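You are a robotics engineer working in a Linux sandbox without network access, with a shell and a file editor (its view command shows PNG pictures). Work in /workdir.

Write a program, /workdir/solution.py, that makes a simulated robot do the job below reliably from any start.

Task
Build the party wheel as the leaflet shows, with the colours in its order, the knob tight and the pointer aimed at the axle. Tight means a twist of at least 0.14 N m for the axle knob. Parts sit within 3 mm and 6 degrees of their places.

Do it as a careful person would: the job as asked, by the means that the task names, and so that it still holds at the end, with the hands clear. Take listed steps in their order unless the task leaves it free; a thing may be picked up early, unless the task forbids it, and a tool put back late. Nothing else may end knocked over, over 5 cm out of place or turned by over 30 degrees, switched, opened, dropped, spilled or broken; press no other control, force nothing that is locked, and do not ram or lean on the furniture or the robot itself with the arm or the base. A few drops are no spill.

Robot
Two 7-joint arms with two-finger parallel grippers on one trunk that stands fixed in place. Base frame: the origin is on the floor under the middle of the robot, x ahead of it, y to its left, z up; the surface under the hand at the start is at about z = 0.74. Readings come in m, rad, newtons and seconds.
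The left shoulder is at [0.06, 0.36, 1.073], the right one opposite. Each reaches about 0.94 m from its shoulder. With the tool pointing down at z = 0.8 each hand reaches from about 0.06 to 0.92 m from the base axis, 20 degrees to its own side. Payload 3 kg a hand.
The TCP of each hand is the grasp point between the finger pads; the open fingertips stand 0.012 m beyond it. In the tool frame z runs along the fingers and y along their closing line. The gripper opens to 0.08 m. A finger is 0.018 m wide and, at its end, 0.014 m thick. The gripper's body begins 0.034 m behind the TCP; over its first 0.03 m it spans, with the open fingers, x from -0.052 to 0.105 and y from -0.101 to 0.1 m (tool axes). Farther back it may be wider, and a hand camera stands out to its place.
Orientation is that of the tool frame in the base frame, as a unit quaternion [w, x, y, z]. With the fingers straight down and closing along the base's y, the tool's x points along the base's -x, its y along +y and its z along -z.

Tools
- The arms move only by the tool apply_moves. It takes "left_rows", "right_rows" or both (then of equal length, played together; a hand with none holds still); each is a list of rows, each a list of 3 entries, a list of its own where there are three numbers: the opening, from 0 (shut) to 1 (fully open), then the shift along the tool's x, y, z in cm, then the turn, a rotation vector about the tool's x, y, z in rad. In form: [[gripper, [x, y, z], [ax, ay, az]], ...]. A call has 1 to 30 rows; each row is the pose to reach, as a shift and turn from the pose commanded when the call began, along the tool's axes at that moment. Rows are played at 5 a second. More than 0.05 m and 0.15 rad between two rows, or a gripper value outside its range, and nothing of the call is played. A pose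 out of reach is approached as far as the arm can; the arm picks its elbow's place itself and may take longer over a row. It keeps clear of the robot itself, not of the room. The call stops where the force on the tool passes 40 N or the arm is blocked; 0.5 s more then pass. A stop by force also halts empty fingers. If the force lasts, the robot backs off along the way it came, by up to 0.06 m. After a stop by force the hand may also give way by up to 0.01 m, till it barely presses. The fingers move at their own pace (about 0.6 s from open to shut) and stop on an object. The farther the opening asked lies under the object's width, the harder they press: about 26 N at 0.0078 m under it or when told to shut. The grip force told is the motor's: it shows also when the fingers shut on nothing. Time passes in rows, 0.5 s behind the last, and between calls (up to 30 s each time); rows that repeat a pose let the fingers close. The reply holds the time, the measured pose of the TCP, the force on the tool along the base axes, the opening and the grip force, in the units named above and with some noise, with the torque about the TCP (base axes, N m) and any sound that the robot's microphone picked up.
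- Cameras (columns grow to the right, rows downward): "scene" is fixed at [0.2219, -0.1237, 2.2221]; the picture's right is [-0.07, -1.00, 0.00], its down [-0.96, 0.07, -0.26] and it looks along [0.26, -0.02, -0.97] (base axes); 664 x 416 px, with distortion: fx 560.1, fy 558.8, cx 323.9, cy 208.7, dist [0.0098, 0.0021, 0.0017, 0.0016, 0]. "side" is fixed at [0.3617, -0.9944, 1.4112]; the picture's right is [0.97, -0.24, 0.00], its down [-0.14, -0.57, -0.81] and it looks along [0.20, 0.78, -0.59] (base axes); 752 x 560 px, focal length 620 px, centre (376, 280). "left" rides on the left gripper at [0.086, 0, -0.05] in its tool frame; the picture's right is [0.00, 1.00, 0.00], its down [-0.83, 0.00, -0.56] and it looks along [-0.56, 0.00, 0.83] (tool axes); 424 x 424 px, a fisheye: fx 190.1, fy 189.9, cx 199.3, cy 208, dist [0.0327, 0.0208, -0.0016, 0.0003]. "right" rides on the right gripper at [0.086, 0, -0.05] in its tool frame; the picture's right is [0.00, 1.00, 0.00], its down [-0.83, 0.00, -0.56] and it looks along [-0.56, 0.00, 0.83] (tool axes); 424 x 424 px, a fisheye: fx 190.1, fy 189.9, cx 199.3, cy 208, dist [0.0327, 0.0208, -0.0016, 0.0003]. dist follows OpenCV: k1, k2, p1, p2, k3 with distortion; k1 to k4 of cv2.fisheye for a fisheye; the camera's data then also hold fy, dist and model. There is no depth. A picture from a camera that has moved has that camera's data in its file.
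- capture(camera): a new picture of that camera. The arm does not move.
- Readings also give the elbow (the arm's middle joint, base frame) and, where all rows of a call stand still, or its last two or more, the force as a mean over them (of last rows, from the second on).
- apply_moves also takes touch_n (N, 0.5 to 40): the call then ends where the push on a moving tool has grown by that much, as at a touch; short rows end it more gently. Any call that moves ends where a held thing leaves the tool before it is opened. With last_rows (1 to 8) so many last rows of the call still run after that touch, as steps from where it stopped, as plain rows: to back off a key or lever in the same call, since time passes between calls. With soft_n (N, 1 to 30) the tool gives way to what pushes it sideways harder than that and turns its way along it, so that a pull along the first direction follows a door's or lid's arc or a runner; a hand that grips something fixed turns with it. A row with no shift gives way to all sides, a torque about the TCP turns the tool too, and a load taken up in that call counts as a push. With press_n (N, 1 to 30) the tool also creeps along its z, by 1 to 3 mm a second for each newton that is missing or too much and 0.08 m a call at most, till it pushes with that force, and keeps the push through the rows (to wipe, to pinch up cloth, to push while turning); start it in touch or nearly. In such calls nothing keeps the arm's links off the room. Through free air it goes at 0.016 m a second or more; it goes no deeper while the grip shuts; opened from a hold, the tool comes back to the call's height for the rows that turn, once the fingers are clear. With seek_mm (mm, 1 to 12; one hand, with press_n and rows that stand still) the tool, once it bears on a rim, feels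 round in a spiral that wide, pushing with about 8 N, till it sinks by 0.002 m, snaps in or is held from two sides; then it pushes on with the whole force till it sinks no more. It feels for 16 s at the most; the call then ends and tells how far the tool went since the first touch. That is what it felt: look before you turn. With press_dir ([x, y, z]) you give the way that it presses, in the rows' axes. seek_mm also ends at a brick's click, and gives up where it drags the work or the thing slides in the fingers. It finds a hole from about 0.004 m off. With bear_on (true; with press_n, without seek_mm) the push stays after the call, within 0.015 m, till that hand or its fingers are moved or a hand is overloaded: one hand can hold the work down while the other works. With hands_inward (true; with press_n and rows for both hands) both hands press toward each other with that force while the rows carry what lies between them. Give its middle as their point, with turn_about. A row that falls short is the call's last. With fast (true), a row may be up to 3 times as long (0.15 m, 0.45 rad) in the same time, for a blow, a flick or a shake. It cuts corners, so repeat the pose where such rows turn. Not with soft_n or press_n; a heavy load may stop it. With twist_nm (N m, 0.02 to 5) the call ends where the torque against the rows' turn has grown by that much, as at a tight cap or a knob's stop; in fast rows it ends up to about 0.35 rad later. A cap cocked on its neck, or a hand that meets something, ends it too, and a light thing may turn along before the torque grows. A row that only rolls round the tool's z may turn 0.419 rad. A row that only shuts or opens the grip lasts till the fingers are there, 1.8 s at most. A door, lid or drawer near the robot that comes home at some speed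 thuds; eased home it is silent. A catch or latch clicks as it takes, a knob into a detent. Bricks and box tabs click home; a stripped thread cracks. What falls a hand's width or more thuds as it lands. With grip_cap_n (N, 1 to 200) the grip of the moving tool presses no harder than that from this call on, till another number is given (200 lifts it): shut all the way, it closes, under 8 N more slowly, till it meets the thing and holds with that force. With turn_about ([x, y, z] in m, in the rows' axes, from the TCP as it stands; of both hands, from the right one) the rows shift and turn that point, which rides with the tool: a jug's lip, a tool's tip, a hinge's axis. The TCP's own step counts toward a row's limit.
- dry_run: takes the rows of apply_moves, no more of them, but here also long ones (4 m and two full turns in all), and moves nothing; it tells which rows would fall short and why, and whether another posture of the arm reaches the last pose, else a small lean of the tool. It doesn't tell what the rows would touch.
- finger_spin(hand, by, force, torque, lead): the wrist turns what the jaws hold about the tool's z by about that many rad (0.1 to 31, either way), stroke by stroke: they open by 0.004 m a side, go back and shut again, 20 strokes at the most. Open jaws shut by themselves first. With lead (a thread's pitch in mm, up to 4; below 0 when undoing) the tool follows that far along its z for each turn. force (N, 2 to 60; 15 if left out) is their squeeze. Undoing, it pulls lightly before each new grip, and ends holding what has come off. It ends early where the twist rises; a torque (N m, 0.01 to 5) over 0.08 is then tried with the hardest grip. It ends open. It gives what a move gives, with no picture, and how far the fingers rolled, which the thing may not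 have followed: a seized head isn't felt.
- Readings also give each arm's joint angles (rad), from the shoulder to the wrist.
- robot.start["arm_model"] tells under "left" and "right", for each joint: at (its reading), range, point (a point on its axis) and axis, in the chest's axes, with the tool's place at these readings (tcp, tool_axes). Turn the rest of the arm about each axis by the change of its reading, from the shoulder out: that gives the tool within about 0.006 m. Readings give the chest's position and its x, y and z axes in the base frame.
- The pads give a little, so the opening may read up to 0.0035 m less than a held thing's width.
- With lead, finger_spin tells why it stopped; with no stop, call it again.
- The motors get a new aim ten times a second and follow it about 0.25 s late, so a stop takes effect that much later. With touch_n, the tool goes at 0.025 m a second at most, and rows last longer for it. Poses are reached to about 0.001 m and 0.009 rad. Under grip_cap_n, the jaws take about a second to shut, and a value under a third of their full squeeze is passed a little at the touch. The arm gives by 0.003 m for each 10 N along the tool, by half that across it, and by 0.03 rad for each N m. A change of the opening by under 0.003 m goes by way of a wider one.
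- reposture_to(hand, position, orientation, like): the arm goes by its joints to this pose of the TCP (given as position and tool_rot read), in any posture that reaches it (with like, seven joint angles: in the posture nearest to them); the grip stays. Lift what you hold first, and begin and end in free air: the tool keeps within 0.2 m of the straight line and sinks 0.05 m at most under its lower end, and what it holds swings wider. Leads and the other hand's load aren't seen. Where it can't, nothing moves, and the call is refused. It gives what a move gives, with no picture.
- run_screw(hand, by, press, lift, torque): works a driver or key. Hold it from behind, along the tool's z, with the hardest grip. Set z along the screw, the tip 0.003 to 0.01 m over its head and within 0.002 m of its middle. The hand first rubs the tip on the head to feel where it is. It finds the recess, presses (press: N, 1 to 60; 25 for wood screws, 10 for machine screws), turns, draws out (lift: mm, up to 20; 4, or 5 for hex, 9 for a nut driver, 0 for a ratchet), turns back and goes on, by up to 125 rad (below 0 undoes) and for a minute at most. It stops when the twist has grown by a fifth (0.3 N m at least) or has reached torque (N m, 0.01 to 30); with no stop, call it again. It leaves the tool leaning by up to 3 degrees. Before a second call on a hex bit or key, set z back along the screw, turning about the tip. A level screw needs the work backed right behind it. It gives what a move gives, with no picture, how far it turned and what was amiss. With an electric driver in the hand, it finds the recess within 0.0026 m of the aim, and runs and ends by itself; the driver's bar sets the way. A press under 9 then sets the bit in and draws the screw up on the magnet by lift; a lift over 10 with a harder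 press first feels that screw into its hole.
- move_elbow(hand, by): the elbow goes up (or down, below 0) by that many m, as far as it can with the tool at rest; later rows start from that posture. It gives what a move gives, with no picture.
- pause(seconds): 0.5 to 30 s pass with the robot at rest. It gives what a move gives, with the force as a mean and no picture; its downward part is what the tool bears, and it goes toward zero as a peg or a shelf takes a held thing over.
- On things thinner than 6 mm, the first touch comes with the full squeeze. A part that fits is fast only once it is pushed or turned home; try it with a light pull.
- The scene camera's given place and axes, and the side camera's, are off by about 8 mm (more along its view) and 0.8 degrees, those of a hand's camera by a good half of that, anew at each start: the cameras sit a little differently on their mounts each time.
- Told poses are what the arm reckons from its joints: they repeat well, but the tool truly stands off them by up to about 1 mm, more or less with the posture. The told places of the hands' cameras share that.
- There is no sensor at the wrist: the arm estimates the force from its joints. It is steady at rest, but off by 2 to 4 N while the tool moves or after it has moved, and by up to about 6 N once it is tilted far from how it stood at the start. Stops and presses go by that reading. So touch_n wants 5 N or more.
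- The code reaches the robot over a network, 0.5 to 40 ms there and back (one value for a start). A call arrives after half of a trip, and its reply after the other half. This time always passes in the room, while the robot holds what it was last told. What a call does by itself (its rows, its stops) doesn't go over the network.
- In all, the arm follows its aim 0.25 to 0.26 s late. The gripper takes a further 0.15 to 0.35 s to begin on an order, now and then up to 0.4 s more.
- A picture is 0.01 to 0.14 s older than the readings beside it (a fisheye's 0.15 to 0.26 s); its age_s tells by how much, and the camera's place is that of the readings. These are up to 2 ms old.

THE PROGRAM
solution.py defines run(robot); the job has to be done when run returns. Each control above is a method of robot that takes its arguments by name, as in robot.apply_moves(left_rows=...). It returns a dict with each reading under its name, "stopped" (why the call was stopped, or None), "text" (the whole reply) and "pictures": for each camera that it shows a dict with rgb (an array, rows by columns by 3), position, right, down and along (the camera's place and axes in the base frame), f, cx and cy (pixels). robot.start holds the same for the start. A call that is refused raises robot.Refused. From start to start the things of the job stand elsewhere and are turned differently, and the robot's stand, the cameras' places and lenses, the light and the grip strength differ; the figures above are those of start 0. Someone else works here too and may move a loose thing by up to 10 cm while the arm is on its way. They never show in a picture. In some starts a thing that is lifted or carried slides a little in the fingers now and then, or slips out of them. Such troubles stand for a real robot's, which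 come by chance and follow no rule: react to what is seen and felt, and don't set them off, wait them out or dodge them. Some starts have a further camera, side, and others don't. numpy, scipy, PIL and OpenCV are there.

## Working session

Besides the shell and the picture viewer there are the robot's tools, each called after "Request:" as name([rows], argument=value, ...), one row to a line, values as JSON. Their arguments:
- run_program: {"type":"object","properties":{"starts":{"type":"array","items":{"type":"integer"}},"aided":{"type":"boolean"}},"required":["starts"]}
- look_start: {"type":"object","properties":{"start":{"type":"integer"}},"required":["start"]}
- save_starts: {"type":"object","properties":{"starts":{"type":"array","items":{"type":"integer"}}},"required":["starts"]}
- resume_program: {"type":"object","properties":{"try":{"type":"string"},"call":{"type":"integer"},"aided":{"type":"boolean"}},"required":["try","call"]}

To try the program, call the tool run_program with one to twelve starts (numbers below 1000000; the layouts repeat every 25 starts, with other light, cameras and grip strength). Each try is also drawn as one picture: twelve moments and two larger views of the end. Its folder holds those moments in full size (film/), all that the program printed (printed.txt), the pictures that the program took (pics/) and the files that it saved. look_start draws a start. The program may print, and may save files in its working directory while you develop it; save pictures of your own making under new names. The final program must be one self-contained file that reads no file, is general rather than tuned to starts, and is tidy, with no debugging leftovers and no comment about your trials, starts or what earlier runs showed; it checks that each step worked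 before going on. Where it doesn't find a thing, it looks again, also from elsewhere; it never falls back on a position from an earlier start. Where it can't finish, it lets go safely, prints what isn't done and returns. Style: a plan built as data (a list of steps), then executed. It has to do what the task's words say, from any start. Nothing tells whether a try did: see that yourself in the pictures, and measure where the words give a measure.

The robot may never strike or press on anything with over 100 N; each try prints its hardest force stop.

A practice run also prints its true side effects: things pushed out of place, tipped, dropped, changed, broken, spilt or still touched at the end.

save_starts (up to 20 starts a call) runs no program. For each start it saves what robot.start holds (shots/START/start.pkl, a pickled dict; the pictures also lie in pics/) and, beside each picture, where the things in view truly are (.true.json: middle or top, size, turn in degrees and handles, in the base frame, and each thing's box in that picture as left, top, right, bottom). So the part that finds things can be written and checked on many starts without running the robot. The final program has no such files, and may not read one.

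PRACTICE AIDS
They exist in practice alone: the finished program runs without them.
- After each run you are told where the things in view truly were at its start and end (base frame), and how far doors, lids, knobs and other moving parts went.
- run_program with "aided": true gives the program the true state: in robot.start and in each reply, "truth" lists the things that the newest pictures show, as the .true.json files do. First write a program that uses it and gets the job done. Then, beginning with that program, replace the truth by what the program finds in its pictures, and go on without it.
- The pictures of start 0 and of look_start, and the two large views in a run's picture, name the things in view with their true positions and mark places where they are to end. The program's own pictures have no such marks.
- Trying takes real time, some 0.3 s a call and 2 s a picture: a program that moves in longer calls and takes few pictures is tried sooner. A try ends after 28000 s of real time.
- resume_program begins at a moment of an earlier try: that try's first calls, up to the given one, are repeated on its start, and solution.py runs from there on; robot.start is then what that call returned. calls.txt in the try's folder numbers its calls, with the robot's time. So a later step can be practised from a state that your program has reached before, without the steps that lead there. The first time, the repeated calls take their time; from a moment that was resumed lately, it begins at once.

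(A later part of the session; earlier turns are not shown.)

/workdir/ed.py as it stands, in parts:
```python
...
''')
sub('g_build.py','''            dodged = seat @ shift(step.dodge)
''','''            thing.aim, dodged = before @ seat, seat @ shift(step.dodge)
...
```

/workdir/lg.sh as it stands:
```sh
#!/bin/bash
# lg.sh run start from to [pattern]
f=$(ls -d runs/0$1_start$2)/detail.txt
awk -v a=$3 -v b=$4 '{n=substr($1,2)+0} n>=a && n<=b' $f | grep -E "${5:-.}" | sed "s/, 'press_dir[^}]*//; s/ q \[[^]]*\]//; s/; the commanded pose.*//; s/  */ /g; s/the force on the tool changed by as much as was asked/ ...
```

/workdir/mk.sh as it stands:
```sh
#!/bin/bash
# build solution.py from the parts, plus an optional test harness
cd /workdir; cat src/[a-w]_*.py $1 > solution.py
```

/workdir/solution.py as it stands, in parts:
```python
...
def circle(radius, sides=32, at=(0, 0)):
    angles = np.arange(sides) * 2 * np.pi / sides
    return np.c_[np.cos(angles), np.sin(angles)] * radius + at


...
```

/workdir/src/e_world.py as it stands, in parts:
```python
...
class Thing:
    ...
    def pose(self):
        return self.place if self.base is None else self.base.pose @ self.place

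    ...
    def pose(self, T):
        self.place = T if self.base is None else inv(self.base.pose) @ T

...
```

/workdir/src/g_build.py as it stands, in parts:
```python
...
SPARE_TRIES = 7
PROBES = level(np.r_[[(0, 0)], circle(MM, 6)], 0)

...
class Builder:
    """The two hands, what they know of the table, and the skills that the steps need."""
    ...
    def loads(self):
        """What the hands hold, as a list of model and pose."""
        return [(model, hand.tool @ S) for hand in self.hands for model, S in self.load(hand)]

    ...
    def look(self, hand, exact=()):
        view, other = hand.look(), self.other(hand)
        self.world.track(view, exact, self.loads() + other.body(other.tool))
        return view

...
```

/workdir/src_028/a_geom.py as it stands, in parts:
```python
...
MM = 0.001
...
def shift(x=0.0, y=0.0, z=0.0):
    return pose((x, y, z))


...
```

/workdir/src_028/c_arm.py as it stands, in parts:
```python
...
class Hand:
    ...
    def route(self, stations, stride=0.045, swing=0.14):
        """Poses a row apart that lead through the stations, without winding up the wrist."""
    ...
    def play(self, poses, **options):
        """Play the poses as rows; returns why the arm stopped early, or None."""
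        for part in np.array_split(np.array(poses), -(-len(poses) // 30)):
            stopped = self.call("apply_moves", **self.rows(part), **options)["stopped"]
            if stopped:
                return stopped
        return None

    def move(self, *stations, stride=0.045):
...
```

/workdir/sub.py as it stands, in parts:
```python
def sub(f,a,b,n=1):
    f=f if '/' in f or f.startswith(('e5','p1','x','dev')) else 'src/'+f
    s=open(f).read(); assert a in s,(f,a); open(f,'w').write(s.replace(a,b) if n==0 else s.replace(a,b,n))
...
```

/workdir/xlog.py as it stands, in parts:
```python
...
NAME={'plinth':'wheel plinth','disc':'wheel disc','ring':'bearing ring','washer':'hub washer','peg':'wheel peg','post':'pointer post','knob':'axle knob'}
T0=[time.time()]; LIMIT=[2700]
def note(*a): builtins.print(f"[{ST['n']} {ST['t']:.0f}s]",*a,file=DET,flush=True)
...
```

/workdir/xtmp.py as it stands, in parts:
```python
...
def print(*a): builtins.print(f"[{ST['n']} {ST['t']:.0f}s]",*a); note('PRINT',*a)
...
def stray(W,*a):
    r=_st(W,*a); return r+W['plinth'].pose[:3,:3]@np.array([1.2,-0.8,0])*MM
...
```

Request:
resume_program(try="028_start217", call=369, aided=true)

```text
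start 217: the program ran to its end; ended at 851 s after 37 calls; force stops 0; side effects: none; picture: runs/031_start217/film.png
truly, at the start (base frame, m): wheel plinth middle [0.584, -0.036, 0.78], turned -129.0 degrees; bearing ring middle [0.835, -0.101, 0.745], turned -120.0 degrees; wheel disc middle [0.534, 0.279, 0.758], turned 11.0 degrees; red wedge middle [0.72, -0.252, 0.751], turned -85.0 degrees; wheel peg middle [0.791, 0.248, 0.756], turned 34.0 degrees; yellow wedge middle [0.563, -0.242, 0.751], turned 159.0 degrees; wheel peg middle [0.713, 0.151, 0.756], turned 160.0 degrees; blue wedge middle [0.683, -0.542, 0.751], turned -82.0 degrees; wheel peg middle [0.79, 0.032, 0.756], turned 125.0 degrees; orange wedge middle [0.684, -0.413, 0.751], turned 16.0 degrees; wheel peg middle [0.746, 0.124, 0.756], turned 161.0 degrees; green wedge middle [0.569, -0.386, 0.751], turned 84.0 degrees; wheel peg middle [0.824, 0.052, 0.756], turned 149.0 degrees; purple wedge middle [0.44, -0.442, 0.751], turned -156.0 degrees; wheel peg middle [0.887, -0.071, 0.756], turned 14.0 degrees; hub washer middle [0.835, -0.019, 0.744], turned 85.0 degrees
truly, at the end (base frame, m): wheel plinth middle [0.583, -0.036, 0.78], turned -129.0 degrees; wheel disc middle [0.602, -0.012, 0.786], turned -7.0 degrees; red wedge middle [0.563, 0.018, 0.788], turned -127.0 degrees; wheel peg middle [0.658, 0.062, 0.793], turned -64.0 degrees; yellow wedge middle [0.557, -0.03, 0.788], turned -67.0 degrees; wheel peg middle [0.694, -0.023, 0.793], turned 164.0 degrees; blue wedge middle [0.596, -0.059, 0.788], turned -7.0 degrees; wheel peg middle [0.547, -0.085, 0.793], turned 162.0 degrees; orange wedge middle [0.64, -0.04, 0.788], turned 53.0 degrees; wheel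 peg middle [0.567, 0.073, 0.793], turned -132.0 degrees; green wedge middle [0.647, 0.008, 0.788], turned 113.0 degrees; wheel peg middle [0.638, -0.096, 0.793], turned -173.0 degrees; purple wedge middle [0.609, 0.037, 0.788], turned 173.0 degrees; wheel peg middle [0.511, 0.0, 0.793], turned -37.0 degrees; hub washer middle [0.603, -0.012, 0.808], turned -12.0 degrees; pointer post middle [0.523, -0.11, 0.793], turned -129.0 degrees
[371 800s] found pointer [ 665.1 -259.9   10. ] tilt 90 
[372 800s] topple pointer
[382 817s] found pointer [ 676.8 -274.8    0. ] tilt 0 
[400 842s] probe True [ 0.1 -0.2]
[404 845s] The party wheel is built.
[406 851s] cpu 9
```

```bash
cd /workdir && W=200 ./lg.sh 31 217 372 406
```

```text
[372 800s] CHOOSE topple pointer right at [ 665.1 -259.9 10. ] lean 0 roll 33 cost 1.0 slack 0.181 to [ 665.9 -260.7]
[372 800s] PRINT topple pointer
[373 804s] r 6 [ 668.4 -264.3 71.2] F [ 0.9 -0.2 1.3] w 24.3 
[374 804s] look right pointer s0.70 d0.6/-0.7 
[375 806s] r 2 [ 668.2 -262.8 57.1] F [-0.5 0.6 3.4] w 24.3 
[376 808s] r 7 {'touch_n': 10} [ 669.8 -263.9 23. ] F [-0.8 0.7 1.1] w 24.3 
[377 809s] r 1 [ 669.8 -264. 23. ] F [-1. 0.7 0.5] w 9.5 
[378 812s] r 12 [ 673.4 -269.3 45.6] F [1.3 0.6 1. ] w 9.5 
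[379 813s] r 1 [ 673.4 -269.3 45.6] F [ 1.5 -0.2 0.6] w 24.5 
[380 814s] r 4 [ 673.6 -269.6 95.5] F [-0.9 -0.7 -1.3] w 24.5 
[381 817s] r 11 [ 635.3 -264. 200. ] F [-0.7 0.5 0. ] w 79.8 
[382 817s] look right 
[382 817s] PRINT found pointer [ 676.8 -274.8 0. ] tilt 0 
[383 817s] CHOOSE fit_in pointer right at [ 676.8 -274.8 0. ] lean 0 roll 37 cost 0.0 slack 0.173 to [ 522.9 -109.6]
[384 822s] r 6 [ 676.8 -274.7 63.8] F [ 0. -0.2 1.6] w 34.5 
[385 822s] look right pointer s0.69 d0.5/-0.3 
[386 824s] r 2 [ 677.6 -274.5 50. ] F [-1.1 1.7 0.7] w 34.5 
[387 826s] r 8 {'touch_n': 10} [ 677.2 -274. 14.4] F [ 0.9 -0.1 0.8] w 34.5 
[388 827s] r 1 [ 677.2 -274. 14.4] F [0.8 0. 0.7] w 19.2 
[389 827s] hold pointer J [-0.2 -0. -0.6] [ 0. -0. -0.1] vs 0
[390 829s] r 4 [ 677. -274.6 64.5] F [-0.4 0.6 -0.6] w 19.2 
[391 831s] r 9 [ 523.7 -108.8 116. ] F [-0.9 -1.3 0.9] w 19.2 
[392 831s] look right disc s-1.00 d1.0/0.1 err[0.3 0.6 0. ] tilt 0
[392 831s] hold pointer C [-0.1 -0. 0.1] [ 0. -0.2 0. ] vs 0
[393 834s] r 3 {'touch_n': 8} [ 523.2 -110.1 105.8] F [-1.3 -1.2 0.3] w 19.2 
[394 834s] look right disc s-1.00 d0.4/0.1 err[0.3 1. 0. ] tilt 0
[394 834s] hold pointer C [-0.1 -0. 0.2] [-0. 0.2 0. ] vs 0
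[395 834s] stray [-0.2 -0.4 -0. ]
[396 836s] r 2 [ 522. -110.5 105.2] F [-1.1 -1.1 -0.5] w 19.2 
[397 837s] r 2 [ 521.1 -109.4 105.1] F [-0.5 -2.3 -0.5] w 19.2 
[398 838s] r 2 [ 522.3 -110.4 105.3] F [-1.1 -1.9 0.1] w 19.2 
[399 841s] r 9 {'touch_n': 6} [ 521.9 -110.6 90.4] F [-0.5 -0.6 3.4] w 19.2 row 9: TOUCH
[400 842s] r 2 {'touch_n': 6} [ 521.8 -110.5 90.4] F [-0.2 -0.2 3.3] w 19.2 row 2: TOUCH
[400 842s] down True [ 0.1 -0.2 0.8]
[400 842s] PRINT probe True [ 0.1 -0.2]
[400 842s] insert True
[401 843s] r 2 [ 521.9 -110.5 90.5] F [-0.1 -0.1 2.9] w 19.2 
[402 844s] r 1 [ 521.9 -110.5 90.4] F [ 0.1 -0.3 2.1] w 34.3 
[403 845s] r 4 [ 522. -110.1 140.3] F [ 1. 0.9 -2.1] w 34.3 
[404 845s] look right disc s-1.00 d0.3/-0.0 err[0.1 0.7 0. ] tilt 0
[404 845s] SITS pointer True 0.62/0.9 0.62/1.0 
[404 845s] PRINT The party wheel is built.
[405 848s] r 4 [ 522.2 -110.6 189.9] F [-0.9 0.4 0.7] w 34.3 
[406 851s] r 13 [ 439.4 -619.8 291.5] F [-0.3 0.4 -0.4] w 34.3 
[406 851s] PRINT cpu 9
```

View /workdir/runs/031_start217/film.png

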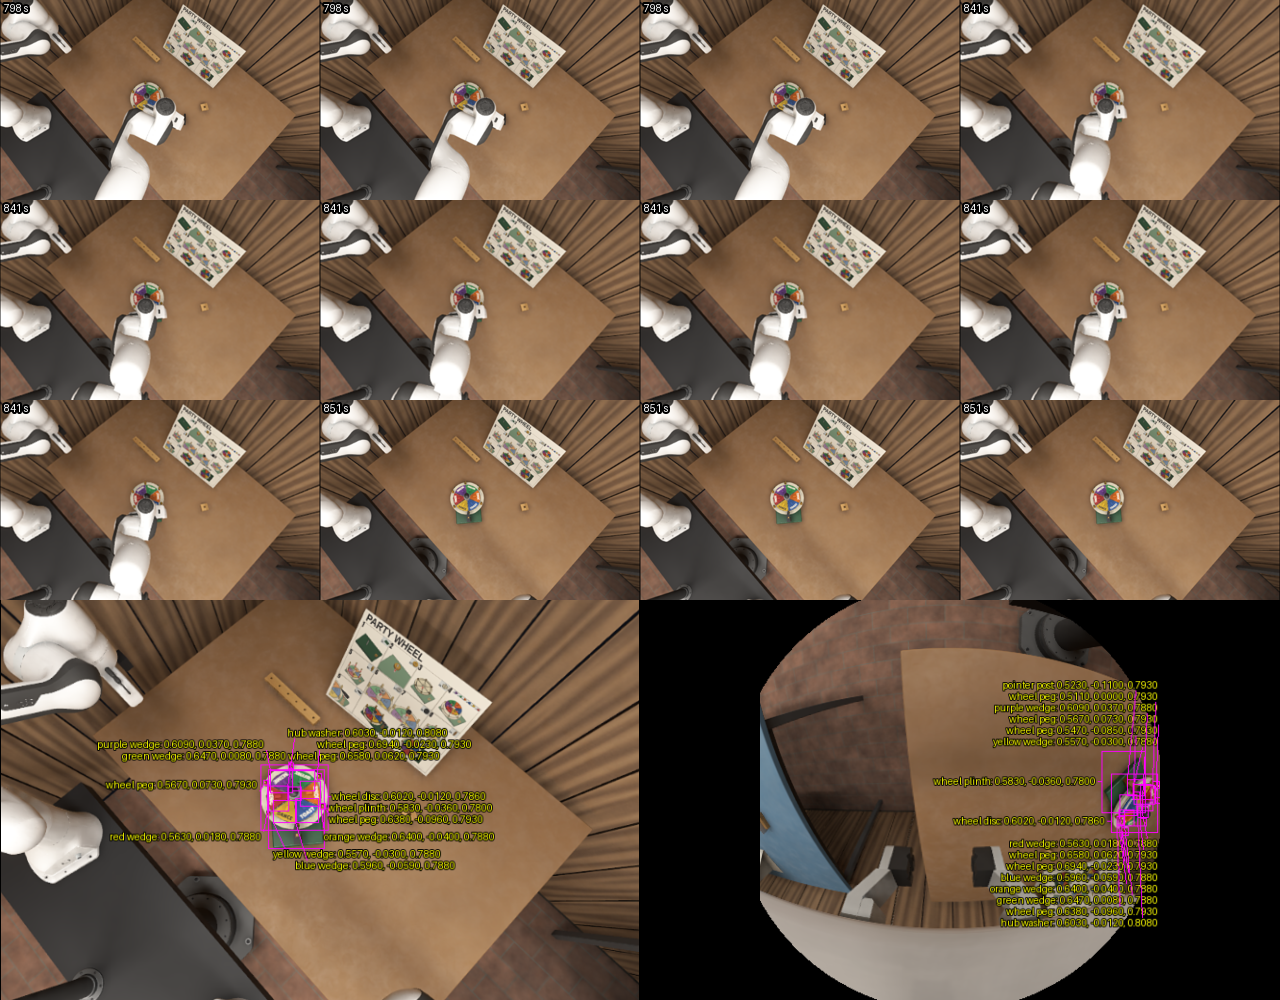

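```bash
cd /workdir && cat > xb.py <<'E'
LIMIT[0]=600
_ins=Builder.insert
def ins(B,step,seat):
    g=B.grasp; h=g.hand; F=B.world['plinth'].pose[:3,:3]; T=B.world[step.base].pose@seat
    T=pose(B.world.stray(B.world['post'],h.look(),B.loads()))@T
    for d in [(0,0),(1,0),(-1,0),(0,1),(0,-1),(1.6,0),(-1.6,0),(0,1.6),(0,-1.6),(.8,.8),(-.8,.8),(.8,-.8),(-.8,-.8),(2.2,0),(-2.2,0)]:
        G=pose(F@np.r_[d,0]*MM)@T
        h.move(shift(z=step.entry+2*MM)@G@g.grip); h.play(h.route([shift(z=step.entry-4.5*MM)@G@g.grip],0.002),touch_n=6)
        e=1000*(h.tool-shift(z=step.entry)@T@g.grip)[:3,3]; print('grid',d,(e@F).round(1))
        h.move(shift(z=step.entry+2*MM-(h.tool-T@g.grip)[2,3])@h.tool)
    global PROBES
    PROBES=np.r_[[F@np.array([0,2.2,0])*MM],PROBES]
    return _ins(B,step,seat)
Builder.insert=ins
E
python mkres.py 28 217 369 xb.py
```

```text
runs/028_start217 ['369', '798.6', 's', 'capture']
```

Request:
resume_program(try="028_start217", call=369, aided=true)

```text
start 217: the program ran to its end; ended at 1002 s after 174 calls; force stops 0; side effects: none; picture: runs/032_start217/film.png
truly, at the start (base frame, m): wheel plinth middle [0.584, -0.036, 0.78], turned -129.0 degrees; bearing ring middle [0.835, -0.101, 0.745], turned -120.0 degrees; wheel disc middle [0.534, 0.279, 0.758], turned 11.0 degrees; red wedge middle [0.72, -0.252, 0.751], turned -85.0 degrees; wheel peg middle [0.791, 0.248, 0.756], turned 34.0 degrees; yellow wedge middle [0.563, -0.242, 0.751], turned 159.0 degrees; wheel peg middle [0.713, 0.151, 0.756], turned 160.0 degrees; blue wedge middle [0.683, -0.542, 0.751], turned -82.0 degrees; wheel peg middle [0.79, 0.032, 0.756], turned 125.0 degrees; orange wedge middle [0.684, -0.413, 0.751], turned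 16.0 degrees; wheel peg middle [0.746, 0.124, 0.756], turned 161.0 degrees; green wedge middle [0.569, -0.386, 0.751], turned 84.0 degrees; wheel peg middle [0.824, 0.052, 0.756], turned 149.0 degrees; purple wedge middle [0.44, -0.442, 0.751], turned -156.0 degrees; wheel peg middle [0.887, -0.071, 0.756], turned 14.0 degrees; hub washer middle [0.835, -0.019, 0.744], turned 85.0 degrees
truly, at the end (base frame, m): wheel plinth middle [0.583, -0.036, 0.78], turned -129.0 degrees; wheel disc middle [0.602, -0.012, 0.786], turned -7.0 degrees; red wedge middle [0.563, 0.018, 0.788], turned -127.0 degrees; wheel peg middle [0.658, 0.062, 0.793], turned -64.0 degrees; yellow wedge middle [0.557, -0.03, 0.788], turned -67.0 degrees; wheel peg middle [0.694, -0.023, 0.793], turned 164.0 degrees; blue wedge middle [0.596, -0.059, 0.788], turned -7.0 degrees; wheel peg middle [0.547, -0.085, 0.793], turned 162.0 degrees; orange wedge middle [0.64, -0.04, 0.788], turned 53.0 degrees; wheel peg middle [0.567, 0.073, 0.793], turned -132.0 degrees; green wedge middle [0.647, 0.008, 0.788], turned 113.0 degrees; wheel peg middle [0.638, -0.096, 0.793], turned -173.0 degrees; purple wedge middle [0.609, 0.037, 0.788], turned 173.0 degrees; wheel peg middle [0.511, 0.0, 0.793], turned -37.0 degrees; hub washer middle [0.603, -0.012, 0.808], turned -12.0 degrees; pointer post middle [0.523, -0.111, 0.793], turned -129.0 degrees
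[371 800s] found pointer [ 665.2 -259.7   10. ] tilt 90 
[372 800s] topple pointer
[382 818s] found pointer [ 663.  -281.4    0. ] tilt 0 
[397 838s] grid (0, 0) [ 0.2  0.3 -4.6]
[400 841s] grid (1, 0) [ 0.6 -0.6 -4.7]
[403 844s] grid (-1, 0) [-1.6 -0.6 -5.1]
[406 847s] grid (0, 1) [ 0.4  1.2 -5.1]
[409 850s] grid (0, -1) [-0.9 -0.4 -4.3]
[412 854s] grid (1.6, 0) [ 0.9 -0.2 -5. ]
[415 857s] grid (-1.6, 0) [-1.9 -0.   2.6]
[418 860s] grid (0, 1.6) [-0.1  1.4  2.6]
[421 863s] grid (0, -1.6) [ 1.  -1.7  1.5]
[424 866s] grid (0.8, 0.8) [ 0.7  0.7 -4.1]
[427 870s] grid (-0.8, 0.8) [-1.6  1.2  2.4]
[430 873s] grid (0.8, -0.8) [ 0.7 -1.   2.8]
[433 876s] grid (-0.8, -0.8) [-1.4  0.1  2.7]
[436 879s] grid (2.2, 0) [ 2.  -0.2  1.8]
[439 882s] grid (-2.2, 0) [-2.  -0.1 -4.9]
[444 887s] probe False [0.7 0.6]
[449 893s] probe False [-0.1 -0.3]
[454 898s] probe False [0.6 0.6]
[458 903s] probe False [ 0.  -0.3]
[461 906s] probe False [0.5 0.5]
[466 912s] probe False [0.4 0.2]
[471 919s] probe False [ 0.1 -0.1]
[476 925s] probe False [0.4 0.6]
[478 927s] slid pointer 3.4  vs 1
[485 936s] grid (0, 0) [ 0.2 -0.1 -4.8]
[488 939s] grid (1, 0) [ 0.9 -0.  -4. ]
[491 942s] grid (-1, 0) [-1.  -0.2 -4.3]
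[494 945s] grid (0, 1) [ 0.   1.2 -3.9]
[497 949s] grid (0, -1) [ 0.2 -1.1 -4.5]
[500 952s] grid (1.6, 0) [ 1.2  0.2 -0.7]
[503 955s] grid (-1.6, 0) [-1.7  0.2 -4.1]
[506 958s] grid (0, 1.6) [-0.4  1.9 -0.1]
[509 962s] grid (0, -1.6) [ 0.  -1.1 -0.4]
[512 965s] grid (0.8, 0.8) [ 0.8  1.3 -0.6]
[515 968s] grid (-0.8, 0.8) [-0.9  1.2 -4.4]
[518 972s] grid (0.8, -0.8) [ 0.8 -0.9 -4.7]
[521 975s] grid (-0.8, -0.8) [-1.  -0.5 -4.9]
[524 978s] grid (2.2, 0) [1.2 0.  0. ]
[527 981s] grid (-2.2, 0) [-3.2 -0.1  0. ]
[532 986s] probe False [0.2 0.1]
[538 994s] probe True [0.1 0.7]
[542 998s] The party wheel is built.
[543 1002s] cpu 12
```

```bash
cd /workdir && python - <<'E'
from sub import sub
sub('g_build.py','circle(MM, 6)], 0)','circle(1.5 * MM, 6)], 0)')
sub('xlog.py',"LIMIT=[2700]","LIMIT=[4000]")
E
./mk.sh && python lint.py && ./mk.sh xlog.py && rm -rf src_033 && cp -r src src_033 && tail -5 solution.py
```

```text
unused ['numpy', '__getitem__']
undefined set()
    try: _run(robot)
    except Exception:
        print(traceback.format_exc()[-1200:])
    finally:
        print('cpu',round(time.process_time()-t0)); pickle.dump(LOOKS,open('looks.pkl','wb'))
```

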